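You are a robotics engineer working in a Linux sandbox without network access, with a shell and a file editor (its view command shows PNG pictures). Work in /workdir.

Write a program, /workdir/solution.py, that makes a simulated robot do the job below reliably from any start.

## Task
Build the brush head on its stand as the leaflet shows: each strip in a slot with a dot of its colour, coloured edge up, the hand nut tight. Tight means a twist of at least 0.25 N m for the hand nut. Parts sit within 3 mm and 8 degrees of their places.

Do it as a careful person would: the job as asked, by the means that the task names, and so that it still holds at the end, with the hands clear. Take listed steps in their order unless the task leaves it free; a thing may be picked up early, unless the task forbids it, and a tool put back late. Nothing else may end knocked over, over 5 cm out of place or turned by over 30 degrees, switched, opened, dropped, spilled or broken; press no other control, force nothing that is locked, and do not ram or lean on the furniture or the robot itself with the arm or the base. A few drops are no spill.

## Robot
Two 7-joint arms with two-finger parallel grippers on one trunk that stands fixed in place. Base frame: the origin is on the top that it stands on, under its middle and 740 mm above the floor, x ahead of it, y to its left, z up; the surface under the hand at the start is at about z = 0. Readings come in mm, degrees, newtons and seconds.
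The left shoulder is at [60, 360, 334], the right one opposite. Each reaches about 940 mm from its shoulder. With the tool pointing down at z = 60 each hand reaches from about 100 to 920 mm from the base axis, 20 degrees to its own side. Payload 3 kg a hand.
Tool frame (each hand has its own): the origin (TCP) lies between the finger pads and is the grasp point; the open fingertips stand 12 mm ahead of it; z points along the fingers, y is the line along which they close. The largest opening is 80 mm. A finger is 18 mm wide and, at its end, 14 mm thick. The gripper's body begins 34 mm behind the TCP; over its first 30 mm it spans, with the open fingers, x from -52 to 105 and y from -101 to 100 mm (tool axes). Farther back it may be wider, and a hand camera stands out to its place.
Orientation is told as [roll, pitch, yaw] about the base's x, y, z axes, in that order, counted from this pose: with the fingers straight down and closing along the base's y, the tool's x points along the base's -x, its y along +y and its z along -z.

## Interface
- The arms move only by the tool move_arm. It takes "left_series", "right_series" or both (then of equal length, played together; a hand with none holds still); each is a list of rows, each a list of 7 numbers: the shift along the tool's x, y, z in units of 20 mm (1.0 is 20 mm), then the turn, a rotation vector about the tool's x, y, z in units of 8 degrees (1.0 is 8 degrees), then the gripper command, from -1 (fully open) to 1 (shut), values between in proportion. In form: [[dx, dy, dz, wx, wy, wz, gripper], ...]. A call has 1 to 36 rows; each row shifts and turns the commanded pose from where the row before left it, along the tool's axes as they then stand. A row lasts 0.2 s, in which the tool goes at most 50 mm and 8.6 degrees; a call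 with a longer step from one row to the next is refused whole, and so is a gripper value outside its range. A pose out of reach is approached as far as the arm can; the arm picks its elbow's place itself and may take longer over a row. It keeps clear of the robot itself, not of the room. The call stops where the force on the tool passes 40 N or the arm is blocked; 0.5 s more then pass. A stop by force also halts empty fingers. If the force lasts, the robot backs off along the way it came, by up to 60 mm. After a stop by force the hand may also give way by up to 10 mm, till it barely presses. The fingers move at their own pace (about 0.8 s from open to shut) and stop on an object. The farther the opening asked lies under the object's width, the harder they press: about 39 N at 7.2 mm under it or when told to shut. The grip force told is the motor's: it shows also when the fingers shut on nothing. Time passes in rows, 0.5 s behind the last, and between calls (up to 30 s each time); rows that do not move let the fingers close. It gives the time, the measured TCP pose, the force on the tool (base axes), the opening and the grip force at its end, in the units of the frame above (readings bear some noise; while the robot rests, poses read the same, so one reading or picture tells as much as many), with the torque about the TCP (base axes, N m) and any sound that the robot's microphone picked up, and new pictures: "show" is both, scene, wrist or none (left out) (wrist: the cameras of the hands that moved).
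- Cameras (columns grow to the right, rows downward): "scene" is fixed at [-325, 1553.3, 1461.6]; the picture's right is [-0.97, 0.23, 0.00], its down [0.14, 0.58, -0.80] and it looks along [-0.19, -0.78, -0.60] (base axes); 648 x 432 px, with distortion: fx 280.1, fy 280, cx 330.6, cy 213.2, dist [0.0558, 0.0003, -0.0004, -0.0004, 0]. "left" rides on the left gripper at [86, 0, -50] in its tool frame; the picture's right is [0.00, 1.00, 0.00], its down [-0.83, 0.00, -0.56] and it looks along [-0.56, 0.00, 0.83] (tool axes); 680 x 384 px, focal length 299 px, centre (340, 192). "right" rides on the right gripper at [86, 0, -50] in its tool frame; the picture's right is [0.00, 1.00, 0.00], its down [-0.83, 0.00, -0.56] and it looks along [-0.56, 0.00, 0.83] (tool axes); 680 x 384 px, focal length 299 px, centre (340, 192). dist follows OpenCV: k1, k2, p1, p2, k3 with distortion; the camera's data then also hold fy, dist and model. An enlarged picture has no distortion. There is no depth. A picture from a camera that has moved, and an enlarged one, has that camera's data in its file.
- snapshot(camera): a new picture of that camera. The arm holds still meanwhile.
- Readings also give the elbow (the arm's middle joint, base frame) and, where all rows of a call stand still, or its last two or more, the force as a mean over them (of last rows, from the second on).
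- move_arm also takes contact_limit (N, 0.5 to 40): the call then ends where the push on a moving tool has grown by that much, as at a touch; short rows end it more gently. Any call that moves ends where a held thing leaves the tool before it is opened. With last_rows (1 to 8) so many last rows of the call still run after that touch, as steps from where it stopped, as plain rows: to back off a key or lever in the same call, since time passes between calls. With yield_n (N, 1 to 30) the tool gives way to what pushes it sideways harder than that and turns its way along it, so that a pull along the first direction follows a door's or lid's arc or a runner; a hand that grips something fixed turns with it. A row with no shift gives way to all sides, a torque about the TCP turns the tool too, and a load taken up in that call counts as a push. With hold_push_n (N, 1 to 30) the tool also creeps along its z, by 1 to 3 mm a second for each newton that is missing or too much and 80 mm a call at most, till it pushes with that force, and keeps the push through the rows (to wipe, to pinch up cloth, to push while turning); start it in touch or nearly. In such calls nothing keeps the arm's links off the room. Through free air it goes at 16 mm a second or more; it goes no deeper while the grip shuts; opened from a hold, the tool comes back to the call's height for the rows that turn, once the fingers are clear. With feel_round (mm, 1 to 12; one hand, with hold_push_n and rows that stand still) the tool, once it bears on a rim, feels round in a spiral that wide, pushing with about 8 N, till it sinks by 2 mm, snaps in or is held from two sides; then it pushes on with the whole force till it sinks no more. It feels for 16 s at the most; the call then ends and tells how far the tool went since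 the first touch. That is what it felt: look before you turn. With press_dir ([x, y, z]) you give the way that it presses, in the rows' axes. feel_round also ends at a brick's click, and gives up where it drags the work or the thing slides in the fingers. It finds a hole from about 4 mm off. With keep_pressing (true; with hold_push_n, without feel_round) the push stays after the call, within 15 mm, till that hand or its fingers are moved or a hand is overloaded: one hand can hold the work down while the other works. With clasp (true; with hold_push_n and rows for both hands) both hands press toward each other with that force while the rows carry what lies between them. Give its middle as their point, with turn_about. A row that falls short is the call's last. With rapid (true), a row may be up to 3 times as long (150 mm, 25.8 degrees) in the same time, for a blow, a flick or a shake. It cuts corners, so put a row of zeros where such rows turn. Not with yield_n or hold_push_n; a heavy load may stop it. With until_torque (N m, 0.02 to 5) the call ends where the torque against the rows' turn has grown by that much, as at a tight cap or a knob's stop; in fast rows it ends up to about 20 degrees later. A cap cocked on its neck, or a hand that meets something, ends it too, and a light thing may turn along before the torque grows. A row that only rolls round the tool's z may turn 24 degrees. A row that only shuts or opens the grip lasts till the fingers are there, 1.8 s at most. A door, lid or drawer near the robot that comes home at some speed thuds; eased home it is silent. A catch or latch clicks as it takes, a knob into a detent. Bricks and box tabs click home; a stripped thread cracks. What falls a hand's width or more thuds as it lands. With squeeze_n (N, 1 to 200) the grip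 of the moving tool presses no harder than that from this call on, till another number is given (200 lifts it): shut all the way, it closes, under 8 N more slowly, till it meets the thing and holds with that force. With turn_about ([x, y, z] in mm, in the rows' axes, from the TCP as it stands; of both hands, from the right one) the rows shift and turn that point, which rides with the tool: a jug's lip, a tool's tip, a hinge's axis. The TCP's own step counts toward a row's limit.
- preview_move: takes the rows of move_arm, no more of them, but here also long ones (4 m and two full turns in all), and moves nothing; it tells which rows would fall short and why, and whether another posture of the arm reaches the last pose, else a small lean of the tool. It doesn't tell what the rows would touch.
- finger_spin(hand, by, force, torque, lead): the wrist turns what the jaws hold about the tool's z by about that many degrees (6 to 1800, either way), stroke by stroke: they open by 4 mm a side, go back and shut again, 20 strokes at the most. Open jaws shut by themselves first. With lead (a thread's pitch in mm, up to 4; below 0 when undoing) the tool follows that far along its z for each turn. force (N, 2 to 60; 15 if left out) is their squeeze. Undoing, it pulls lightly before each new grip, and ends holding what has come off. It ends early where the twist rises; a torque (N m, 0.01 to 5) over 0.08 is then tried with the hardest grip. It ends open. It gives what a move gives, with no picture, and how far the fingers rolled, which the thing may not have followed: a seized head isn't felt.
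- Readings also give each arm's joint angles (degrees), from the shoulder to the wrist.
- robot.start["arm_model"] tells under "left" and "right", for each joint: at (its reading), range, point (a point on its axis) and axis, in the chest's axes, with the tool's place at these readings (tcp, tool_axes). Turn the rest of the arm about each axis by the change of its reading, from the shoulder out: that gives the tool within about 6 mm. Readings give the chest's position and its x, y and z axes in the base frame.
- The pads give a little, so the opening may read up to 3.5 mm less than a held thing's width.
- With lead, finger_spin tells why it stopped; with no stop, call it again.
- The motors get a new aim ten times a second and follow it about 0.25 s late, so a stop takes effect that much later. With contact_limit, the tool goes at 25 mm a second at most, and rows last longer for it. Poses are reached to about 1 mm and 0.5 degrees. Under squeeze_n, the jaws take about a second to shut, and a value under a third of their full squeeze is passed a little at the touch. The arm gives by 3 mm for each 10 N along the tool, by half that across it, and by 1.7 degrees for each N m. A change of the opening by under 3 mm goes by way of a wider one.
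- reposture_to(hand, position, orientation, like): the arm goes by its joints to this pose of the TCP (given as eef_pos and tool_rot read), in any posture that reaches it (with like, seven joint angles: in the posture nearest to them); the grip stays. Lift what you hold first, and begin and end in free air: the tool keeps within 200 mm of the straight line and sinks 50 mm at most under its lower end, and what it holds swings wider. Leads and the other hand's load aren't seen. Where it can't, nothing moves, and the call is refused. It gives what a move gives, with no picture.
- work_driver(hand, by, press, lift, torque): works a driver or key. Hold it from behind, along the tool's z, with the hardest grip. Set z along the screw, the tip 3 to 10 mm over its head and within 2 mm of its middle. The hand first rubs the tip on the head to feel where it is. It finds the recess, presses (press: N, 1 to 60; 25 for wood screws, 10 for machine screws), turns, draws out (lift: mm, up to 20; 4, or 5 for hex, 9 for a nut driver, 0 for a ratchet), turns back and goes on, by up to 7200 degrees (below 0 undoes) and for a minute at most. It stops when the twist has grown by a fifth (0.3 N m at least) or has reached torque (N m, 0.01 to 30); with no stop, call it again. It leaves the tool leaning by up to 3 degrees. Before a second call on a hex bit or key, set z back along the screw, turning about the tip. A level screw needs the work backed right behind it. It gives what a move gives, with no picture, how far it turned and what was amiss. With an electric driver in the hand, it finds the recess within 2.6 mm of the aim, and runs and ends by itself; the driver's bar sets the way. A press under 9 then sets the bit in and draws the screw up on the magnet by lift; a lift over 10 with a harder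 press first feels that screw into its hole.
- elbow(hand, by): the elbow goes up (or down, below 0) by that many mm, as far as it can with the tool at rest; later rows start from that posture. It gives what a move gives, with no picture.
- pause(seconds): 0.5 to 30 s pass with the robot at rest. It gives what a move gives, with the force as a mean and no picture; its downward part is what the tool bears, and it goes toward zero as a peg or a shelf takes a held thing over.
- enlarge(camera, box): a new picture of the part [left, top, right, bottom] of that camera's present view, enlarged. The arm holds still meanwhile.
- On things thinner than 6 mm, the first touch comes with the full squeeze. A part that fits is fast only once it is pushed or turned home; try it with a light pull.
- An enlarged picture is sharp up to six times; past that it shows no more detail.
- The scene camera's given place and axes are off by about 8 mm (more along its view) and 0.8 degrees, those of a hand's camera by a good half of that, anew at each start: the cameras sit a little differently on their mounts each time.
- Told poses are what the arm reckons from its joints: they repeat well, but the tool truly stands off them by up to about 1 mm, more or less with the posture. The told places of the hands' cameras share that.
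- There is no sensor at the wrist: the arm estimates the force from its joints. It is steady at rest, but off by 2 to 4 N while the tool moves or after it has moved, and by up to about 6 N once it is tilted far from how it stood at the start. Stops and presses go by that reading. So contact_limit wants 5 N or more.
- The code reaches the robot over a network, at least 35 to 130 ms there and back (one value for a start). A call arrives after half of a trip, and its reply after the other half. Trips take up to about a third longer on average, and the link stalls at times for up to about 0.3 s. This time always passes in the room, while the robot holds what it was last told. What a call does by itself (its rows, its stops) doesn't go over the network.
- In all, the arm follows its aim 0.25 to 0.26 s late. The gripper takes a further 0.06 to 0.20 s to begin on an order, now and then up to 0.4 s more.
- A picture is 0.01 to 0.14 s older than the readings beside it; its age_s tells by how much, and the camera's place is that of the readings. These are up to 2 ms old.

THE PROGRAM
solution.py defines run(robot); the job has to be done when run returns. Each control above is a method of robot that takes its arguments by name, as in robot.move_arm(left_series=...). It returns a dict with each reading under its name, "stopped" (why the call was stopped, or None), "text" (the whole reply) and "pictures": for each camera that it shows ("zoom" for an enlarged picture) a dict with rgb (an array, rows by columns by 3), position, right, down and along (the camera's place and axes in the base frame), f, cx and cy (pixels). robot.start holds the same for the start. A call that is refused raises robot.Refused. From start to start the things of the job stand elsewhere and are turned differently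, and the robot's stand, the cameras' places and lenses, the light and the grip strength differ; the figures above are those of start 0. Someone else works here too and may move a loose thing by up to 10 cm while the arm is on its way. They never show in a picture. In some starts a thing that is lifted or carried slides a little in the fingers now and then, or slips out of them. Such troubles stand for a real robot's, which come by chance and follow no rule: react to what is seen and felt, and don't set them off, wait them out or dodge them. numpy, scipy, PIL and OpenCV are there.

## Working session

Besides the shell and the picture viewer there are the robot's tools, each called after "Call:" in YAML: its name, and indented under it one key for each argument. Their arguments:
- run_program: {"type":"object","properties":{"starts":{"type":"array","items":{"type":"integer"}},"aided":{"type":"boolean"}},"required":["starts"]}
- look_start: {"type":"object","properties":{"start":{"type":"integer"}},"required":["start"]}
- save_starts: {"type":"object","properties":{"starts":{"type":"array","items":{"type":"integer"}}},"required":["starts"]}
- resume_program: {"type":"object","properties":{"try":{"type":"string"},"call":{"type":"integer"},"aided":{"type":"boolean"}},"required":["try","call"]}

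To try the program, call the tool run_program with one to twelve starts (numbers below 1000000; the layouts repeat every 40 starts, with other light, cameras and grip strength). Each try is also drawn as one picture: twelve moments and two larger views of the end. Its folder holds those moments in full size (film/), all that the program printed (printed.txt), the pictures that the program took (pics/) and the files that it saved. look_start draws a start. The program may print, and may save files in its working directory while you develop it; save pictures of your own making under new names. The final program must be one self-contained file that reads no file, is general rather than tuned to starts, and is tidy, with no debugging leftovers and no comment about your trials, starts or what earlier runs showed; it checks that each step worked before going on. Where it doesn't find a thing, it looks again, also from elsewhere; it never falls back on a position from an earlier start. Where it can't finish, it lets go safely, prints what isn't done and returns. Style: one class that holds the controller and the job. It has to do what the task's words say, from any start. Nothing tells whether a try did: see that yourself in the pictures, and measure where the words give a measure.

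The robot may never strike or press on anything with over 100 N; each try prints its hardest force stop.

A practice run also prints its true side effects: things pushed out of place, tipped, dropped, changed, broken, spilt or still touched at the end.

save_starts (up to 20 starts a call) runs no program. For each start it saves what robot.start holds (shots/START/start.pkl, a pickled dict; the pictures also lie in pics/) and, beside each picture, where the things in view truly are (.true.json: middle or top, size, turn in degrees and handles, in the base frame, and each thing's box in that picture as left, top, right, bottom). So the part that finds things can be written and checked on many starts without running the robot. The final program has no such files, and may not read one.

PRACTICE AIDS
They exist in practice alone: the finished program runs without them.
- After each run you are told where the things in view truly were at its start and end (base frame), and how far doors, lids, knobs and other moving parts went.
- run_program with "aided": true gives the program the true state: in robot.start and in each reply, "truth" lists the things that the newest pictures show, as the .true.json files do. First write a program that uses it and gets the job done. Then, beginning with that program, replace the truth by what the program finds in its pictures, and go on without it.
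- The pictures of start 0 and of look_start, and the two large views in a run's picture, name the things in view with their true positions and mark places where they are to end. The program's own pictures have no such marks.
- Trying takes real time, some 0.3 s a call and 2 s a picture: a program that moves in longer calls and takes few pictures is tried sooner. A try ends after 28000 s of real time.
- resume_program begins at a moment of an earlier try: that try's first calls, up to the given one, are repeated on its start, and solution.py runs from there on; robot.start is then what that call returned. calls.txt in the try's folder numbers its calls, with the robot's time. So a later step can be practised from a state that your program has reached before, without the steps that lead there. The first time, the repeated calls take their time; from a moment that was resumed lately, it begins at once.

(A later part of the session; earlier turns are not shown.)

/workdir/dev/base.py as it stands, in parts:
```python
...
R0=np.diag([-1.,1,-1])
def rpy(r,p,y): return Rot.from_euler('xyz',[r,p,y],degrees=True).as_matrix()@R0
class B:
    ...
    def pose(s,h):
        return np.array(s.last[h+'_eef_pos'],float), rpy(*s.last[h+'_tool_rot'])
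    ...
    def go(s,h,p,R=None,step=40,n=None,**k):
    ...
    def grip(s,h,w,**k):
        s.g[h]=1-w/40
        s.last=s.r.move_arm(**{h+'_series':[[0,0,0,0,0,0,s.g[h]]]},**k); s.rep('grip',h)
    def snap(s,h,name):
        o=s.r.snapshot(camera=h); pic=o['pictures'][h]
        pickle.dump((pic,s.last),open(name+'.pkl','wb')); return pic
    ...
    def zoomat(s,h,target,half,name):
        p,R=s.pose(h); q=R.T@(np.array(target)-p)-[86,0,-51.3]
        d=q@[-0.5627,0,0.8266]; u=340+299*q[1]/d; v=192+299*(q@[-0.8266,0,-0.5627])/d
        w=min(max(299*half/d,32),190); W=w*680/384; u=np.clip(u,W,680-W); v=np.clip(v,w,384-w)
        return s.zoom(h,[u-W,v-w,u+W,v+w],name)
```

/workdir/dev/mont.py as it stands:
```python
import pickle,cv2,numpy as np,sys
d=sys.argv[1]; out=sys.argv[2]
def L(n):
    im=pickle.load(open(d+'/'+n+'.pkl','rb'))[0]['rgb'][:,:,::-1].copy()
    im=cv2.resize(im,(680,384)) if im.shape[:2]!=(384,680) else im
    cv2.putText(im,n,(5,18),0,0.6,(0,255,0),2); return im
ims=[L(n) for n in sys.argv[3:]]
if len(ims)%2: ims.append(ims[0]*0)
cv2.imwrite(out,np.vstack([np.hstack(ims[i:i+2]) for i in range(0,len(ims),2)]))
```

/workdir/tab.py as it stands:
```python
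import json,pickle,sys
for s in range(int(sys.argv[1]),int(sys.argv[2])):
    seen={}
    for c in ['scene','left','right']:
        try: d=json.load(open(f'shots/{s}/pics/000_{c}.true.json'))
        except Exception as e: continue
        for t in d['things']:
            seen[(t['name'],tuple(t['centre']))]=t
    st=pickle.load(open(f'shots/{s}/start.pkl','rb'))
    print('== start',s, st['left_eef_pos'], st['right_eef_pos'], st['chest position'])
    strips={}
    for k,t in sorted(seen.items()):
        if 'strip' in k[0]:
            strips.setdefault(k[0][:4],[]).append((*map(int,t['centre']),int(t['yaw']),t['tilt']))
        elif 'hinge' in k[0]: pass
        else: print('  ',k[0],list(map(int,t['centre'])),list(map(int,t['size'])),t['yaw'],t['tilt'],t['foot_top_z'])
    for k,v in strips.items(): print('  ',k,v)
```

View /workdir/pics/m1.png

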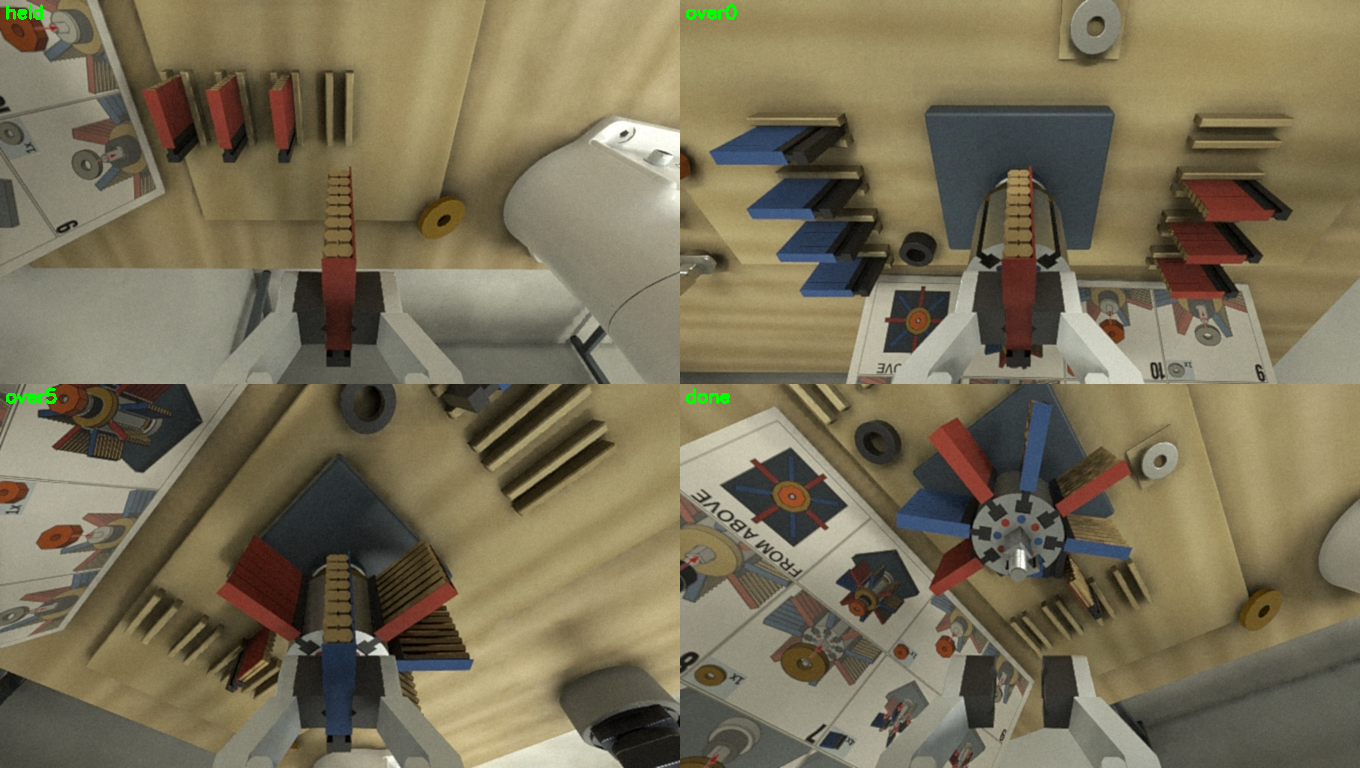

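```bash
cd /workdir; cat dev/base.py > solution.py; cat >> solution.py <<'E'
def T(b,name):
    o=b.r.snapshot(camera='right')
    l=[t for t in o['truth'] if name in t['name']]
    print([(t['name'],t['centre'],t['yaw'],t['tilt'],t['foot_top_z']) for t in l]); return l
def X(o): print([l for l in o['text'].split('\n') if not l.startswith(('left_','chest','right_elbow'))])
def run(robot):
    b=B(robot); h='right'
    b.go(h,[330,280,230],rpy(0,0,120)); b.go(h,[260,340,130],rpy(0,0,180)); b.grip(h,76)
    b.go(h,[203,380,50]); b.go(h,[203,380,19],step=5,contact_limit=8); b.grip(h,0)
    b.go(h,[215,380,60]); b.zoomat(h,[215,380,55],35,'fl')
    b.go(h,[300,300,200],rpy(0,0,120)); b.go(h,[250,0,200],rpy(0,0,60));b.go(h,[250,0,50]); b.go(h,[250,0,25],step=3,contact_limit=8)
    b.zoomat(h,[250,0,20],35,'fl2')
    b.grip(h,70); T(b,'flange'); b.go(h,[250,0,25.5]); b.grip(h,0)
    b.go(h,[250,0,200]); b.go(h,[365,95,200]); b.go(h,[365,95,178]); b.go(h,[365,95,129.5],step=4,contact_limit=8); b.grip(h,70); b.go(h,[365,95,200]); T(b,'flange')
    b.go(h,[438,-2,200],rpy(0,0,0)); b.grip(h,40); b.go(h,[438,-2,70]); b.go(h,[438,-2,31],step=4,contact_limit=8); b.grip(h,0)
    b.go(h,[438,-2,200]); b.go(h,[365,95,200]); b.go(h,[365,95,184]); b.go(h,[365,95,142],step=4,contact_limit=8); b.grip(h,45); b.go(h,[365,95,200]); T(b,'ring')
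    b.go(h,[250,140,200],rpy(0,0,0)); b.go(h,[250,140,60]); b.go(h,[250,140,28],step=4,contact_limit=8); b.grip(h,0)
    b.go(h,[250,140,200]); b.zoomat(h,[250,140,194],22,'washer'); b.go(h,[365,95,200]); b.go(h,[365,95,172]); b.go(h,[365,95,153],step=2,contact_limit=8); b.grip(h,55); b.go(h,[365,95,200]); T(b,'washer')
    b.go(h,[342,-186,200],rpy(0,0,20.5)); b.go(h,[342,-186,60]); b.go(h,[342,-186,27],step=4,contact_limit=8); b.grip(h,0)
    b.go(h,[342,-186,200]); b.zoomat(h,[342,-186,194],27,'nut'); b.go(h,[365,95,200],rpy(0,0,90)); b.go(h,[365,95,178]); b.go(h,[365,95,150],step=2,contact_limit=6); X(b.last)
    b.snap(h,'nut0'); T(b,'nut')
    for i in range(4):
        o=robot.finger_spin(hand=h,by=1200,force=15,torque=0.4,lead=1.5); b.last=o; X(o); T(b,'nut')
        b.snap(h,'nut%d'%(i+1))
E
```

```text
(no output)
```

Call:
resume_program:
  try: "009_start0"
  call: 210
  aided: true

```text
start 0: the program ran to its end; ended at 426 s after 71 calls; force stops 2, the hardest at 45 N; side effects: none; picture: runs/010_start0/film.png
truly, at the start (base frame, mm): slotted hub middle [428.0, 354.0, 37.0], turned 92.0 degrees; end flange middle [203.0, 379.0, 13.0], turned 176.0 degrees; spacer ring middle [438.0, -2.0, 20.0], turned -108.0 degrees; red brush strip middle [318.0, 255.0, 37.0], turned -90.0 degrees; blue brush strip middle [318.0, -65.0, 37.0], turned -90.0 degrees; red brush strip middle [362.0, 255.0, 37.0], turned -90.0 degrees; blue brush strip middle [362.0, -65.0, 37.0], turned -90.0 degrees; red brush strip middle [406.0, 255.0, 37.0], turned -90.0 degrees; blue brush strip middle [406.0, -65.0, 37.0], turned -90.0 degrees; red brush strip middle [450.0, 255.0, 37.0], turned -90.0 degrees; blue brush strip middle [450.0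, -65.0, 37.0], turned -90.0 degrees; hand nut middle [342.0, -186.0, 20.0], turned 133.0 degrees; leaflet middle [596.0, 138.0, 133.0], turned -92.0 degrees; cup hinge middle [470.0, -245.0, 31.0], turned -90.0 degrees; dressing stand middle [365.0, 95.0, 85.0], turned -90.0 degrees; cup hinge middle [470.0, -325.0, 31.0], turned -90.0 degrees
truly, at the end (base frame, mm): slotted hub middle [368.0, 88.0, 91.0], turned 83.0 degrees; end flange middle [202.0, 381.0, 13.0], turned 178.0 degrees; spacer ring middle [438.0, -8.0, 20.0], turned -103.0 degrees; end flange middle [368.0, 89.0, 62.0], turned -99.0 degrees; red brush strip middle [322.0, 93.0, 90.0], turned 173.0 degrees; blue brush strip middle [314.0, -65.0, 37.0], turned -90.0 degrees; red brush strip middle [363.0, 42.0, 90.0], turned -97.0 degrees; blue brush strip middle [357.0, -100.0, 37.0], turned -91.0 degrees; red brush strip middle [414.0, 83.0, 90.0], turned -7.0 degrees; blue brush strip middle [401.0, -66.0, 37.0], turned -90.0 degrees; red brush strip middle [374.0, 134.0, 90.0], turned 83.0 degrees; blue brush strip middle [514.0, -50.0, 23.0], turned 90.0 degrees; hand nut middle [319.0, 126.0, 42.0], turned 66.0 degrees; dressing stand middle [369.0, 88.0, 85.0], turned -97.0 degrees; brush head kit board middle [337.0, 95.0, 12.0], turned -90.0 degrees; leaflet middle [607.0, 139.0, 133.0], turned -90.0 degrees
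pening: 37.8', 'right_gripper_force: 38.9', 'right_joint angles: [-19.3, 71.8, 88.4, 121.4, -75.2, 79.3, 10.6]', "right joints allow a turn about the tool's z of: [110.0, -220.0]", 'stops so far: 2, the hardest at 45 N', "stopped in row 5 (right hand): the force on the tool changed by as much as was asked; the commanded pose now lies on the row's line, as far along as the tool got"]
[('hand nut', [365.0, 91.0, 166.0], -160.0, 0, [158.0, 174.0])]
['t: 419.7', 'right_eef_pos: [364.9, 93.6, 170.7]', 'right_tool_rot: [0.3, -0.2, 179.7]', 'right_force: [-1.9, -0.4, 0.4]', 'right_mean force: [-1.61, -0.53, 0.23]', 'right_ft_torque: [0.18, -0.26, 0.05]', 'right_opening: 0.0', 'right_gripper_force: 0.1', 'right_joint angles: [-19.1, 68.6, 86.8, 121.4, -72.8, 76.7, -80.0]', 'heard: thud', 'stops so far: 2, the hardest at 45 N', 'fingers rolled: 90.0', 'strokes: 2', 'stopped: the grip shut on nothing']
[('hand nut', [319.0, 126.0, 42.0], 66.0, 0, [34.0, 50.0])]
['t: 421.8', 'right_eef_pos: [364.9, 93.6, 170.7]', 'right_tool_rot: [0.3, -0.2, 179.7]', 'right_force: [-1.3, -0.5, 0.1]', 'right_mean force: [-1.71, -0.47, 0.27]', 'right_ft_torque: [0.21, -0.2, 0.04]', 'right_opening: 0.0', 'right_gripper_force: 0.1', 'right_joint angles: [-19.1, 68.6, 86.8, 121.4, -72.8, 76.7, -80.0]', 'stops so far: 2, the hardest at 45 N', 'fingers rolled: 0.0', 'strokes: 0', 'stopped: the jaws are shut, and hold nothing']
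[('hand nut', [319.0, 126.0, 42.0], 66.0, 0, [34.0, 50.0])]
['t: 424.0', 'right_eef_pos: [364.9, 93.6, 170.7]', 'right_tool_rot: [0.3, -0.2, 179.7]', 'right_force: [-1.3, -0.1, -0.3]', 'right_mean force: [-1.47, -0.18, -0.07]', 'right_ft_torque: [0.16, -0.17, 0.03]', 'right_opening: 0.0', 'right_gripper_force: 0.0', 'right_joint angles: [-19.1, 68.6, 86.8, 121.4, -72.8, 76.7, -80.0]', 'stops so far: 2, the hardest at 45 N', 'fingers rolled: 0.0', 'strokes: 0', 'stopped: the jaws are shut, and hold nothing']
[('hand nut', [319.0, 126.0, 42.0], 66.0, 0, [34.0, 50.0])]
['t: 426.1', 'right_eef_pos: [364.9, 93.6, 170.7]', 'right_tool_rot: [0.3, -0.2, 179.7]', 'right_force: [-0.7, -0.2, 0.3]', 'right_mean force: [-0.92, -0.03, 0.09]', 'right_ft_torque: [0.18, -0.11, 0.03]', 'right_opening: 0.0', 'right_gripper_force: 0.0', 'right_joint angles: [-19.1, 68.6, 86.8, 121.4, -72.8, 76.7, -80.0]', 'stops so far: 2, the hardest at 45 N', 'fingers rolled: 0.0', 'strokes: 0', 'stopped: the jaws are shut, and hold nothing']
[('hand nut', [319.0, 126.0, 42.0], 66.0, 0, [34.0, 50.0])]
```

```bash
cd /workdir; d=$(ls -d runs/*/ | tail -1); grep -v 'None [0-9.]* {}' $d/printed.txt | cut -c1-330 | head -20; python3 dev/mont.py $d pics/m1.png fl fl2 washer nut nut0 nut4; tail -1 $d/calls.txt
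```

```text
[('end flange', [202.0, 381.0, 13.0], 178.0, 20, [-1.0, 28.0]), ('end flange', [369.0, 89.0, 62.0], -99.0, 0, [58.0, 66.0])]
go [365.   95.  129.5] right [365.1, 94.9, 170.3] [-0.1, 0.0, 60.1] F [-0.9, -1.0, 1.7] T [0.31, -0.12, 0.0] 0.0 28.0 stopped in row 4 (right hand): the force on the tool changed by as much as was asked; the commanded pose now lies on the row's line, as far along as the tool got 352.7 {}
[('end flange', [202.0, 381.0, 13.0], 178.0, 20, [-1.0, 28.0]), ('end flange', [369.0, 89.0, 62.0], -99.0, 0, [58.0, 66.0])]
go [438  -2  31] right [438.0, 0.4, 74.7] [3.4, 0.2, -0.5] F [-0.4, -0.3, 3.3] T [0.31, -0.29, -0.02] 39.7 0.0 stopped in row 3 (right hand): the force on the tool changed by as much as was asked; the commanded pose now lies on the row's line, as far along as the tool got 360.8 {}
go [365  95 142] right [365.1, 96.4, 170.9] [2.5, 0.1, -0.5] F [-1.5, 0.3, 0.7] T [0.17, -0.27, 0.08] 0.0 30.4 stopped in row 5 (right hand): the force on the tool changed by as much as was asked; the commanded pose now lies on the row's line, as far along as the tool got 366.8 {}
[('spacer ring', [438.0, -8.0, 20.0], -103.0, 0, [12.0, 28.0])]
go [365  95 153] right [364.8, 95.3, 165.9] [0.2, 0.1, 0.2] F [-1.4, -0.7, 2.2] T [0.22, -0.35, 0.15] 28.8 38.7 stopped in row 6 (right hand): the force on the tool changed by as much as was asked; the commanded pose now lies on the row's line, as far along as the tool got 380.1 {}
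[('thick washer', [322.0, 120.0, 32.0], -115.0, 0, [30.0, 34.0])]
go [365  95 150] right [364.9, 95.0, 173.3] [-0.1, -0.1, 89.9] F [-0.3, -0.9, 1.4] T [0.23, -0.14, -0.01] 37.8 38.9 stopped in row 5 (right hand): the force on the tool changed by as much as was asked; the commanded pose now lies on the row's line, as far along as the tool got 395.2 {}
['t: 395.2', 'right_eef_pos: [364.9, 95.0, 173.3]', 'right_tool_rot: [-0.1, -0.1, 89.9]', 'right_force: [-0.3, -0.9, 1.4]', 'right_ft_torque: [0.23, -0.14, -0.01]', 'right_opening: 37.8', 'right_gripper_force: 38.9', 'right_joint angles: [-19.3, 71.8, 88.4, 121.4, -75.2, 79.3, 10.6]', "right joints allow a turn about the tool's 
[('hand nut', [365.0, 91.0, 166.0], -160.0, 0, [158.0, 174.0])]
['t: 419.7', 'right_eef_pos: [364.9, 93.6, 170.7]', 'right_tool_rot: [0.3, -0.2, 179.7]', 'right_force: [-1.9, -0.4, 0.4]', 'right_mean force: [-1.61, -0.53, 0.23]', 'right_ft_torque: [0.18, -0.26, 0.05]', 'right_opening: 0.0', 'right_gripper_force: 0.1', 'right_joint angles: [-19.1, 68.6, 86.8, 121.4, -72.8, 76.7, -80.0]', 'hea
[('hand nut', [319.0, 126.0, 42.0], 66.0, 0, [34.0, 50.0])]
['t: 421.8', 'right_eef_pos: [364.9, 93.6, 170.7]', 'right_tool_rot: [0.3, -0.2, 179.7]', 'right_force: [-1.3, -0.5, 0.1]', 'right_mean force: [-1.71, -0.47, 0.27]', 'right_ft_torque: [0.21, -0.2, 0.04]', 'right_opening: 0.0', 'right_gripper_force: 0.1', 'right_joint angles: [-19.1, 68.6, 86.8, 121.4, -72.8, 76.7, -80.0]', 'stop
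[('hand nut', [319.0, 126.0, 42.0], 66.0, 0, [34.0, 50.0])]
['t: 424.0', 'right_eef_pos: [364.9, 93.6, 170.7]', 'right_tool_rot: [0.3, -0.2, 179.7]', 'right_force: [-1.3, -0.1, -0.3]', 'right_mean force: [-1.47, -0.18, -0.07]', 'right_ft_torque: [0.16, -0.17, 0.03]', 'right_opening: 0.0', 'right_gripper_force: 0.0', 'right_joint angles: [-19.1, 68.6, 86.8, 121.4, -72.8, 76.7, -80.0]', 's
[('hand nut', [319.0, 126.0, 42.0], 66.0, 0, [34.0, 50.0])]
['t: 426.1', 'right_eef_pos: [364.9, 93.6, 170.7]', 'right_tool_rot: [0.3, -0.2, 179.7]', 'right_force: [-0.7, -0.2, 0.3]', 'right_mean force: [-0.92, -0.03, 0.09]', 'right_ft_torque: [0.18, -0.11, 0.03]', 'right_opening: 0.0', 'right_gripper_force: 0.0', 'right_joint angles: [-19.1, 68.6, 86.8, 121.4, -72.8, 76.7, -80.0]', 'sto
[('hand nut', [319.0, 126.0, 42.0], 66.0, 0, [34.0, 50.0])]
281 426.2 s snapshot
```

View /workdir/pics/m1.png

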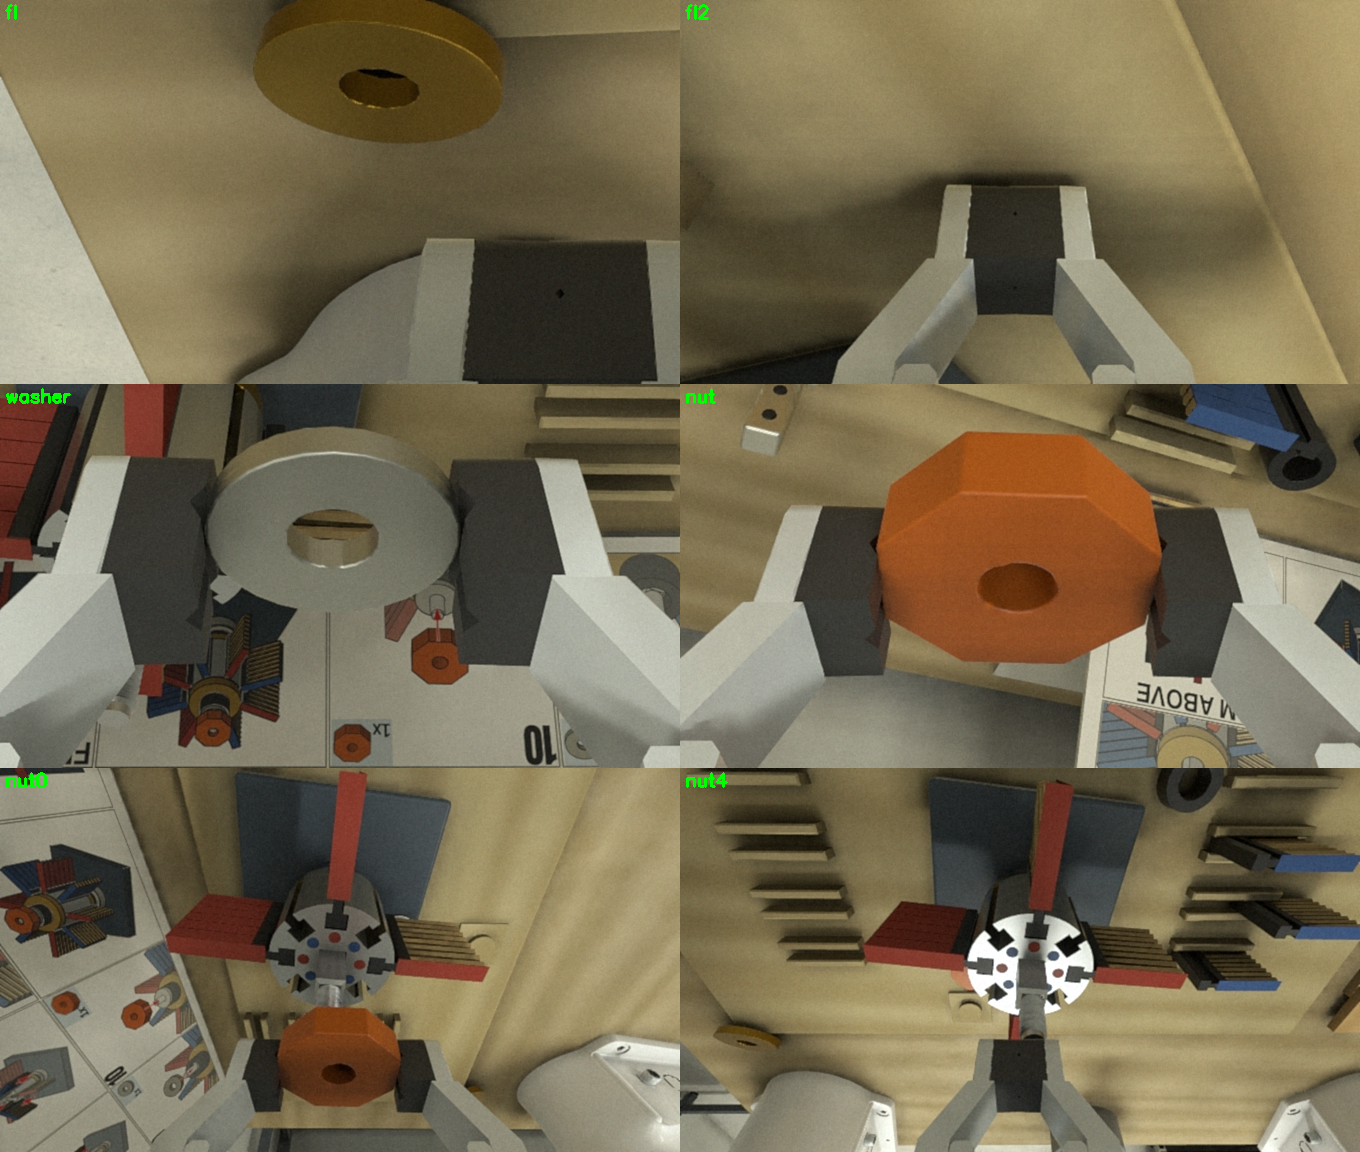

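```bash
cd /workdir; cat dev/base.py > solution.py; cat >> solution.py <<'E'
def T(b,name):
    o=b.r.snapshot(camera='right')
    l=[t for t in o['truth'] if name in t['name']]
    print([(t['name'],t['centre'],t['yaw'],t['tilt'],t['foot_top_z']) for t in l]); return l
def X(o): print([l for l in o['text'].split('\n') if not l.startswith(('left_','chest','right_elbow'))])
def run(robot):
    b=B(robot); h='right'; b.rep=lambda *a:None
    b.go('left',[512,434,380],rpy(0,0,0)); b.go('right',[556,-62,380],rpy(0,0,0)); b.go('left',[300,650,400],rpy(0,0,45))
    b.go(h,[380,-62,300]); b.grip(h,45)
    b.go(h,[250,140,200],rpy(0,0,60)); b.go(h,[250,140,60]); b.go(h,[250,140,28],step=4,contact_limit=8); b.grip(h,0)
    b.go(h,[250,140,200]); b.go(h,[365,95,200]); b.zoomat(h,[365,95,150],22,'tip');b.go(h,[365,95,172]); X(b.go(h,[365,95,153],step=2,contact_limit=8)); b.grip(h,55); b.go(h,[365,95,200]); T(b,'washer')
    b.zoomat(h,[365,95,150],22,'tip2')
    b.go(h,[342,-186,200],rpy(0,0,20.5)); b.go(h,[342,-186,60]); b.go(h,[342,-186,27],step=4,contact_limit=8); b.grip(h,0)
    b.go(h,[342,-186,200]); b.go(h,[365,95,200],rpy(0,0,90)); b.go(h,[365,95,178]); b.go(h,[365,95,150],step=2,contact_limit=6); X(b.last)
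    b.snap(h,'nut0'); T(b,'nut')
    for i in range(4):
        o=robot.finger_spin(hand=h,by=1200,force=15,torque=0.4,lead=1.5); b.last=o; X(o); T(b,'nut')
        b.snap(h,'nut%d'%(i+1))
E
```

```text
(no output)
```

Call:
run_program:
  starts: [0]
  aided: true

```text
start 0: the program ran to its end; ended at 285 s after 40 calls; force stops 0; side effects: none; picture: runs/011_start0/film.png
truly, at the start (base frame, mm): slotted hub middle [428.0, 354.0, 37.0], turned 92.0 degrees; end flange middle [203.0, 379.0, 13.0], turned 176.0 degrees; spacer ring middle [438.0, -2.0, 20.0], turned -108.0 degrees; red brush strip middle [318.0, 255.0, 37.0], turned -90.0 degrees; blue brush strip middle [318.0, -65.0, 37.0], turned -90.0 degrees; red brush strip middle [362.0, 255.0, 37.0], turned -90.0 degrees; blue brush strip middle [362.0, -65.0, 37.0], turned -90.0 degrees; red brush strip middle [406.0, 255.0, 37.0], turned -90.0 degrees; blue brush strip middle [406.0, -65.0, 37.0], turned -90.0 degrees; red brush strip middle [450.0, 255.0, 37.0], turned -90.0 degrees; blue brush strip middle [450.0, -65.0, 37.0], turned -90.0 degrees; hand nut middle [342.0, -186.0, 20.0], turned 133.0 degrees; leaflet middle [596.0, 138.0, 133.0], turned -92.0 degrees; cup hinge middle [470.0, -245.0, 31.0], turned -90.0 degrees; dressing stand middle [365.0, 95.0, 85.0], turned -90.0 degrees; cup hinge middle [470.0, -325.0, 31.0], turned -90.0 degrees
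truly, at the end (base frame, mm): slotted hub middle [428.0, 354.0, 37.0], turned 92.0 degrees; end flange middle [203.0, 380.0, 13.0], turned 177.0 degrees; spacer ring middle [438.0, -2.0, 20.0], turned -108.0 degrees; end flange middle [143.0, -107.0, 4.0], turned -118.0 degrees; red brush strip middle [318.0, 255.0, 37.0], turned -90.0 degrees; blue brush strip middle [318.0, -65.0, 37.0], turned -90.0 degrees; red brush strip middle [362.0, 255.0, 37.0], turned -90.0 degrees; blue brush strip middle [362.0, -65.0, 37.0], turned -90.0 degrees; red brush strip middle [406.0, 255.0, 37.0], turned -90.0 degrees; red brush strip middle [450.0, 255.0, 37.0], turned -90.0 degrees; thick washer middle [365.0, 95.0, 140.0], turned -90.0 degrees; hand nut middle [365.0, 95.0, 150.0], turned 174.0 degrees; dressing stand middle [365.0, 95.0, 85.0], turned -90.0 degrees; brush head kit board middle [340.0, 95.0, 12.0], turned -90.0 degrees; leaflet middle [596.0, 138.0, 133.0], turned -92.0 degrees; door rail middle [315.0, -252.0, 9.0], turned 0.0 degrees
ool's z of: [120.0, -240.0]"]
[('thick washer', [365.0, 95.0, 140.0], -90.0, 0, [138.0, 142.0])]
['t: 36.6', 'right_eef_pos: [364.9, 94.8, 167.8]', 'right_tool_rot: [0.2, -0.1, 90.0]', 'right_force: [-0.6, 0.1, 1.8]', 'right_ft_torque: [0.07, -0.09, 0.26]', 'right_opening: 37.8', 'right_gripper_force: 39.1', 'right_joint angles: [34.8, 14.5, 21.3, 127.5, -8.0, 39.2, -28.3]', "right joints allow a turn about the tool's z of: [150.0, -210.0]", "stopped in row 7 (right hand): the force on the tool changed by as much as was asked; the commanded pose now lies on the row's line, as far along as the tool got"]
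[('hand nut', [365.0, 95.0, 160.0], -160.0, 0, [152.0, 168.0])]
['t: 103.6', 'right_eef_pos: [365.0, 94.9, 163.5]', 'right_tool_rot: [-0.3, -0.6, -40.4]', 'right_force: [0.9, 0.0, 0.4]', 'right_mean force: [0.72, -0.03, 0.62]', 'right_ft_torque: [0.21, 0.01, 0.06]', 'right_opening: 57.9', 'right_gripper_force: 0.0', 'right_joint angles: [46.1, 14.4, 10.2, 127.2, -4.9, 39.0, 100.2]', 'fingers rolled: 1030.0', 'strokes: 7']
[('hand nut', [365.0, 95.0, 156.0], -112.0, 0, [148.0, 164.0])]
['t: 170.0', 'right_eef_pos: [365.2, 95.0, 158.9]', 'right_tool_rot: [-0.5, -0.3, -40.2]', 'right_force: [0.0, -0.4, 1.0]', 'right_mean force: [0.18, -0.51, 0.78]', 'right_ft_torque: [0.15, 0.03, 0.01]', 'right_opening: 57.9', 'right_gripper_force: 0.1', 'right_joint angles: [45.4, 15.1, 10.8, 127.1, -4.9, 38.7, 99.8]', 'fingers rolled: 900.0', 'strokes: 6']
[('hand nut', [365.0, 95.0, 152.0], 68.0, 0, [144.0, 160.0])]
['t: 241.7', 'right_eef_pos: [365.7, 94.6, 155.8]', 'right_tool_rot: [0.4, 0.9, 121.6]', 'right_force: [0.2, -0.3, 2.0]', 'right_mean force: [-0.02, -0.64, 2.2]', 'right_ft_torque: [0.2, 0.09, -0.01]', 'right_opening: 58.2', 'right_gripper_force: 0.1', 'right_joint angles: [22.6, 18.3, 33.5, 126.7, -16.8, 39.9, -53.6]', 'fingers rolled: 595.0', 'strokes: 7', 'stopped: the twist at the wrist rose to the torque asked for']
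[('hand nut', [365.0, 95.0, 150.0], 178.0, 0, [142.0, 158.0])]
['t: 284.7', 'right_eef_pos: [366.2, 94.4, 155.6]', 'right_tool_rot: [0.2, 0.4, 138.2]', 'right_force: [0.1, 1.4, 0.7]', 'right_mean force: [-0.26, 1.39, 0.47]', 'right_ft_torque: [-0.01, 0.09, 0.21]', 'right_opening: 60.8', 'right_gripper_force: 0.0', 'right_joint angles: [19.6, 18.8, 36.4, 126.9, -18.2, 39.5, -69.4]', 'fingers rolled: 218.0', 'strokes: 5', 'stopped: the twist at the wrist rose to the torque asked for']
[('hand nut', [365.0, 95.0, 150.0], 174.0, 0, [142.0, 158.0])]
```

```bash
cd /workdir; d=$(ls -d runs/*/ | tail -1); head -4 $d/printed.txt | cut -c1-600 ; python3 dev/mont.py $d pics/m1.png tip tip2 nut0 nut4; tail -1 $d/calls.txt
```

```text
['t: 20.2', 'right_eef_pos: [364.7, 95.1, 153.4]', 'right_tool_rot: [0.0, 0.1, 59.9]', 'right_force: [-0.2, 0.4, 1.8]', 'right_ft_torque: [0.1, -0.3, -0.01]', 'right_opening: 28.2', 'right_gripper_force: 39.0', 'right_joint angles: [36.1, 16.3, 19.9, 127.5, -9.0, 37.6, 2.6]', "right joints allow a turn about the tool's z of: [120.0, -240.0]"]
[('thick washer', [365.0, 95.0, 140.0], -90.0, 0, [138.0, 142.0])]
['t: 36.6', 'right_eef_pos: [364.9, 94.8, 167.8]', 'right_tool_rot: [0.2, -0.1, 90.0]', 'right_force: [-0.6, 0.1, 1.8]', 'right_ft_torque: [0.07, -0.09, 0.26]', 'right_opening: 37.8', 'right_gripper_force: 39.1', 'right_joint angles: [34.8, 14.5, 21.3, 127.5, -8.0, 39.2, -28.3]', "right joints allow a turn about the tool's z of: [150.0, -210.0]", "stopped in row 7 (right hand): the force on the tool changed by as much as was asked; the commanded pose now lies on the row's line, as far along as the tool got"]
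[('hand nut', [365.0, 95.0, 160.0], -160.0, 0, [152.0, 168.0])]
40 284.8 s snapshot
```

View /workdir/pics/m1.png

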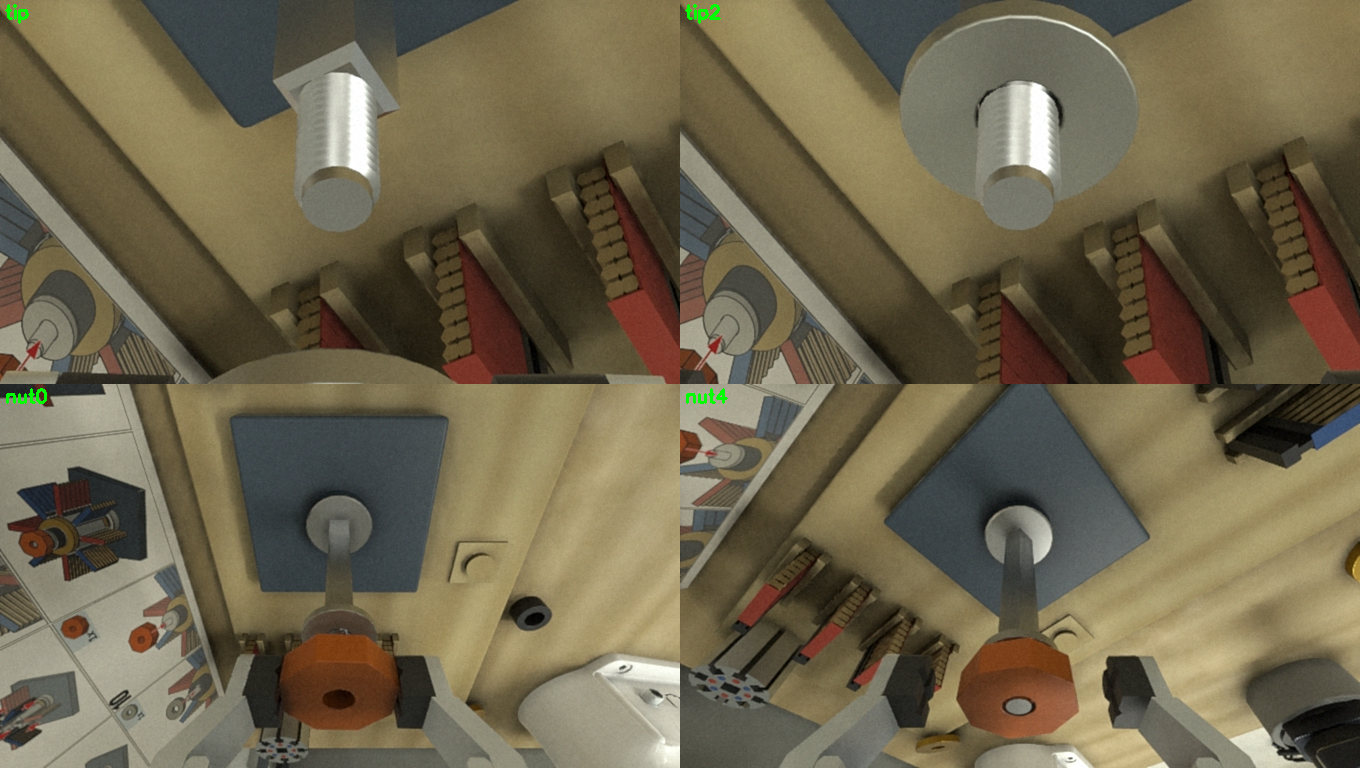

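```bash
cd /workdir
cat > dev/kin.py <<'E'
import numpy as np
from scipy.spatial.transform import Rotation as Rot
class Kin:
    def __init__(s,start):
        s.arm={}
        for h in ('left','right'):
            m=start['arm_model'][h]; c=np.array(start['chest position'])
            ax=np.array(m['axis']); ax/=np.linalg.norm(ax,axis=1)[:,None]
            K=np.array([np.cross(np.eye(3),a) for a in ax])
            s.arm[h]=dict(at=np.array(m['at']),range=np.array(m['range']),point=np.array(m['point'])+c,axis=ax,K=K,K2=K@K,tcp=np.array(m['tcp'])+c,R=Rot.from_matrix(np.array(m['tool_axes']).T).as_matrix())
    def fk(s,h,q):
        a=s.arm[h]; d=np.radians(q-a['at']); n=len(q)
        R=np.tile(np.eye(3),(n,1,1)); t=np.zeros((n,3)); P=[];A=[]
        for i in range(7):
            p=R@a['point'][i]+t; P.append(p); A.append(R@a['axis'][i])
            R=R@(np.eye(3)+np.sin(d[:,i,None,None])*a['K'][i]+(1-np.cos(d[:,i,None,None]))*a['K2'][i])
            t=p-R@a['point'][i]
        return R@a['tcp']+t,R@a['R'],np.stack(P,1),np.stack(A,1)
    def ik(s,h,p,R,q,it=40,margin=4):
        lo,hi=s.arm[h]['range'].T; q=q.copy()
        for _ in range(it):
            tp,tR,P,A=s.fk(h,q)
            e=np.hstack([(p-tp)/300,Rot.from_matrix(R@tR.transpose(0,2,1)).as_rotvec()])
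            J=np.concatenate([np.cross(A,tp[:,None]-P)/300,A],2).transpose(0,2,1)
            w=np.clip(np.minimum(q-lo-margin,hi-margin-q)/6,0.02,1)
            JW=J*w[:,None]
            dq=np.degrees((JW.transpose(0,2,1)@np.linalg.solve(JW@J.transpose(0,2,1)+1e-4*np.eye(6),e[...,None]))[...,0])
            dq*=np.minimum(1,20/(np.abs(dq).max(1)+1e-9))[:,None]
            q=np.clip(q+dq,lo+margin,hi-margin)
        return q,np.linalg.norm(e,axis=1)*300
E
cat dev/base.py dev/kin.py > solution.py; cat >> solution.py <<'E'
def run(robot):
    b=B(robot); k=Kin(robot.start); rng=np.random.default_rng(0)
    def toq(h,q):
        p,R,_,_=k.fk(h,np.array([q],float)); o=Rot.from_matrix(R[0]@R0).as_euler('xyz',degrees=True); t=b.last['t']
        try:
            b.last=robot.reposture_to(hand=h,position=p[0].round(2).tolist(),orientation=o.round(3).tolist(),like=[float(x) for x in q]); b.cmd[h]=(p[0],R[0])
            print(h,np.round(p[0]),np.round(q),'->',b.last[h+'_joint angles'],np.round(b.pose(h)[0]-p[0],1),round(b.last['t']-t,1),b.last['stopped']); return True
        except robot.Refused as e: print(h,np.round(p[0]),np.round(q),'REFUSED',e); return False
    def sols(h,p,R):
        lo,hi=k.arm[h]['range'].T
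        q,e=k.ik(h,np.array(p,float),R,rng.uniform(lo,hi,(300,7)),60); q=q[e<0.5]
        if not len(q): return q
        P=k.fk(h,q)[2]; c=-P[:,3,2]/3+np.abs(q[:,[0,2,4]]).sum(1)*0.2+np.maximum(q[:,3]-160,0)*8
        return q[np.argsort(c)]
    b.go('left',[512,434,380],rpy(0,0,0)); b.go('right',[556,-62,380],rpy(0,0,0))
    toq('left',[0,-25,0,75,0,80,0]); 
    for p,y in (([365,95,220],0),([365,95,220],180),([318,255,220],90),([365,143,220],265),([203,379,220],180)):
        toq('right',sols('right',p,rpy(0,0,y))[0])
    print(robot.preview_move(right_series=[[0,0,2,0,0,0,-1]]*5)['text'])
    toq('right',[0,-25,0,75,0,80,0])
    for p,y in (([365,395,220],0),([317,395,220],0),([317,395,220],180),([290,360,220],0),([260,360,220],0),([230,360,220],0),([365,95,220],0)):
        q=sols('left',p,rpy(0,0,y))
        if not len(q): print(p,'no ik'); continue
        for i in (0,len(q)//4,len(q)//2):
            if toq('left',q[i]):
                print('   ',robot.preview_move(left_series=[[0,0,2,0,0,0,-1]]*5)['text']); break
E
```

```text
(no output)
```

Call:
run_program:
  starts: [0]
  aided: true

```text
start 0: the program ran to its end; ended at 42 s after 18 calls; force stops 0; side effects: none; picture: runs/012_start0/film.png
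truly, at the start (base frame, mm): slotted hub middle [428.0, 354.0, 37.0], turned 92.0 degrees; end flange middle [203.0, 379.0, 13.0], turned 176.0 degrees; spacer ring middle [438.0, -2.0, 20.0], turned -108.0 degrees; red brush strip middle [318.0, 255.0, 37.0], turned -90.0 degrees; blue brush strip middle [318.0, -65.0, 37.0], turned -90.0 degrees; red brush strip middle [362.0, 255.0, 37.0], turned -90.0 degrees; blue brush strip middle [362.0, -65.0, 37.0], turned -90.0 degrees; red brush strip middle [406.0, 255.0, 37.0], turned -90.0 degrees; blue brush strip middle [406.0, -65.0, 37.0], turned -90.0 degrees; red brush strip middle [450.0, 255.0, 37.0], turned -90.0 degrees; blue brush strip middle [450.0, -65.0, 37.0], turned -90.0 degrees; hand nut middle [342.0, -186.0, 20.0], turned 133.0 degrees; leaflet middle [596.0, 138.0, 133.0], turned -92.0 degrees; cup hinge middle [470.0, -245.0, 31.0], turned -90.0 degrees; dressing stand middle [365.0, 95.0, 85.0], turned -90.0 degrees; cup hinge middle [470.0, -325.0, 31.0], turned -90.0 degrees
truly, at the end (base frame, mm): slotted hub middle [428.0, 354.0, 37.0], turned 92.0 degrees; end flange middle [203.0, 379.0, 13.0], turned 176.0 degrees; spacer ring middle [438.0, -2.0, 20.0], turned -108.0 degrees; red brush strip middle [318.0, 255.0, 37.0], turned -90.0 degrees; blue brush strip middle [318.0, -65.0, 37.0], turned -90.0 degrees; red brush strip middle [362.0, 255.0, 37.0], turned -90.0 degrees; blue brush strip middle [362.0, -65.0, 37.0], turned -90.0 degrees; red brush strip middle [406.0, 255.0, 37.0], turned -90.0 degrees; blue brush strip middle [406.0, -65.0, 37.0], turned -90.0 degrees; red brush strip middle [450.0, 255.0, 37.0], turned -90.0 degrees; blue brush strip middle [450.0,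 -65.0, 37.0], turned -90.0 degrees; hand nut middle [342.0, -186.0, 20.0], turned 133.0 degrees; dressing stand middle [365.0, 95.0, 85.0], turned -90.0 degrees; brush head kit board middle [340.0, 95.0, 12.0], turned -90.0 degrees; leaflet middle [596.0, 138.0, 133.0], turned -92.0 degrees; door rail middle [315.0, -252.0, 9.0], turned 0.0 degrees
go [512 434 380] left [512.3, 434.1, 380.5] [-0.1, 0.0, 0.2] F [0.5, 1.9, -0.7] T [-0.32, -0.06, -0.08] 80.0 0.0 None 1.2 {}
go [556 -62 380] right [556.1, -62.2, 379.6] [0.0, 0.0, 0.0] F [1.1, -0.5, 0.6] T [0.1, 0.01, -0.02] 80.0 0.0 None 2.1 {}
left [457. 360. 900.] [  0 -25   0  75   0  80   0] -> [-1.8, -25.0, 1.0, 75.0, 0.7, 80.1, -0.3] [-0.5  0.1  0.1] 2.3 None
right [365.  95. 220.] [ 42.   8.  15. 126.  -3.  46.  58.] -> [39.1, 8.6, 17.3, 125.9, -3.6, 46.0, 58.7] [-0.3  0.1 -0.1] 1.6 None
right [365.  95. 220.] [  58.    8.   -2.  126.    0.   46. -124.] -> [55.1, 8.2, 1.1, 125.9, -0.3, 45.9, -123.5] [0.  0.1 0.3] 5.1 None
right [318. 255. 220.] [ 67.  27.   0.  98.  -0.  55. -23.] -> [65.7, 26.9, 1.8, 97.8, -1.2, 55.5, -22.0] [-0.5 -0.2  0.2] 3.2 None
right [365. 143. 220.] [  54.   14.    5.  117.   -2.   49. -205.] -> [50.3, 14.5, 8.7, 117.1, -2.6, 48.7, -204.7] [ 0.7 -0.1  0.1] 5.1 None
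right [203. 379. 220.] [  79.   44.   -0.   69.    0.   67. -101.] REFUSED it found no way there; nothing moved
every row is in reach
right [ 457. -360.  899.] [  0 -25   0  75   0  80   0] -> [1.3, -25.0, -0.8, 75.0, -0.5, 80.0, 0.4] [-0.3 -0.6  0.3] 5.8 None
left [365. 395. 220.] [ -5. -34.  -2. 170.  -1.  45.  -6.] -> [-4.8, -34.3, -1.9, 169.6, -1.9, 44.5, -5.0] [ 0.2 -0.3 -0.1] 3.5 None
    every row is in reach
left [317. 395. 220.] [ 53. -95. -67. 170. -68.  99.  44.] -> [50.1, -89.4, -65.5, 170.6, -65.9, 93.2, 41.7] [0.  0.2 0.2] 2.7 None
    left hand would fall short: row 1, 2, 3, 4, 5 (row 1: the arm would meet the robot's body; short by 15.0 mm and 0.0 degrees; another posture of the arm reaches the last pose)
left [317. 395. 220.] [  53.  -95.  -67.  170.  -68.   99. -136.] -> [51.0, -90.7, -66.2, 170.3, -66.5, 94.6, -137.6] [ 0.1 -0.1 -0.4] 5.1 None
    left hand would fall short: row 1, 2, 3, 4, 5 (row 1: the arm would meet the robot's body; short by 16.0 mm and 0.0 degrees; another posture of the arm reaches the last pose)
[290, 360, 220] no ik
[260, 360, 220] no ik
[230, 360, 220] no ik
left [365.  95. 220.] [ 37. -15.   4. 153.   2.  41.  40.] -> [38.6, -14.5, 2.6, 153.0, 0.8, 41.7, 40.5] [ 0.1 -0.6  0.4] 5.2 None
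    every row is in reach
```

```bash
cd /workdir; d=$(ls -d runs/*/ | tail -1); head -10 $d/printed.txt | cut -c1-260
```

```text
go [512 434 380] left [512.3, 434.1, 380.5] [-0.1, 0.0, 0.2] F [0.5, 1.9, -0.7] T [-0.32, -0.06, -0.08] 80.0 0.0 None 1.2 {}
go [556 -62 380] right [556.1, -62.2, 379.6] [0.0, 0.0, 0.0] F [1.1, -0.5, 0.6] T [0.1, 0.01, -0.02] 80.0 0.0 None 2.1 {}
left [457. 360. 900.] [  0 -25   0  75   0  80   0] -> [-1.8, -25.0, 1.0, 75.0, 0.7, 80.1, -0.3] [-0.5  0.1  0.1] 2.3 None
right [365.  95. 220.] [ 42.   8.  15. 126.  -3.  46.  58.] -> [39.1, 8.6, 17.3, 125.9, -3.6, 46.0, 58.7] [-0.3  0.1 -0.1] 1.6 None
right [365.  95. 220.] [  58.    8.   -2.  126.    0.   46. -124.] -> [55.1, 8.2, 1.1, 125.9, -0.3, 45.9, -123.5] [0.  0.1 0.3] 5.1 None
right [318. 255. 220.] [ 67.  27.   0.  98.  -0.  55. -23.] -> [65.7, 26.9, 1.8, 97.8, -1.2, 55.5, -22.0] [-0.5 -0.2  0.2] 3.2 None
right [365. 143. 220.] [  54.   14.    5.  117.   -2.   49. -205.] -> [50.3, 14.5, 8.7, 117.1, -2.6, 48.7, -204.7] [ 0.7 -0.1  0.1] 5.1 None
right [203. 379. 220.] [  79.   44.   -0.   69.    0.   67. -101.] REFUSED it found no way there; nothing moved
every row is in reach
right [ 457. -360.  899.] [  0 -25   0  75   0  80   0] -> [1.3, -25.0, -0.8, 75.0, -0.5, 80.0, 0.4] [-0.3 -0.6  0.3] 5.8 None
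```

```bash
cd /workdir; cat dev/base.py dev/kin.py > solution.py; cat >> solution.py <<'E'
import re
def run(robot):
    b=B(robot); k=Kin(robot.start); b.rep=lambda *a:None; out=[]
    def toq(h,q):
        p,R,_,_=k.fk(h,np.array([q],float)); o=Rot.from_matrix(R[0]@R0).as_euler('xyz',degrees=True)
        b.last=robot.reposture_to(hand=h,position=p[0].round(2).tolist(),orientation=o.round(3).tolist(),like=[float(x) for x in q]); b.cmd[h]=(p[0],R[0])
    def probe(h,c,az,z,rel,lean,d0=260):
        e=np.array([np.cos(np.radians(az)),np.sin(np.radians(az)),0])
        R=Rot.from_rotvec(np.cross([0,0,1],e)*np.radians(lean)).as_matrix()@rpy(0,0,az+rel)
        p0,Ra=b.cmd[h]; p=np.array([*c,z])+e*d0
        rv=np.degrees(Rot.from_matrix(Ra.T@R).as_rotvec())
        rows=[[*(Ra.T@(p-p0)/20),*(rv/8),-1]]+[[*(R.T@(-e*6)/20),0,0,0,-1]]*34
        t=robot.preview_move(**{h+'_series':[[float(x) for x in r] for r in rows]})['text']
        m=re.search(r'\(row (\d+): ([^;]*);',t)
        d=d0-(int(m[1])-2)*6 if m else 0
        return d,(m[2][-8:] if m else '')
    b.go('left',[512,434,380],rpy(0,0,0)); b.go('right',[556,-62,380],rpy(0,0,0))
    toq('right',[60,15,0,115,0,50,-100])
    for az in (40,10,-20,-60):
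      for q1 in (-az,-az+90):
        toq('left',[q1,-25,0,75,0,80,0])
        for rel,lean in ((180,0),(180,20),(90,0),(90,20)):
            print('base az',az,'q1',q1,'rel',rel,'lean',lean,[probe('right',(60,360),az,z,rel,lean,240) for z in (14,80,150,220)])
    toq('left',[0,-25,0,75,0,80,0])
    for az in (0,35,70):
        for rel,lean in ((180,0),(180,20),(90,0)):
            print('pole az',az,'rel',rel,'lean',lean,[probe('right',(0,0),az,z,rel,lean,240) for z in (14,80,150,220)])
    toq('right',[30,0,0,120,0,60,0])
    b.go('right',[330,-60,260],rpy(0,45,0)); b.snap('right','pole')
    b.go('right',[330,-60,260],rpy(0,0,150)); b.snap('right','pole2')
E
```

```text
(no output)
```

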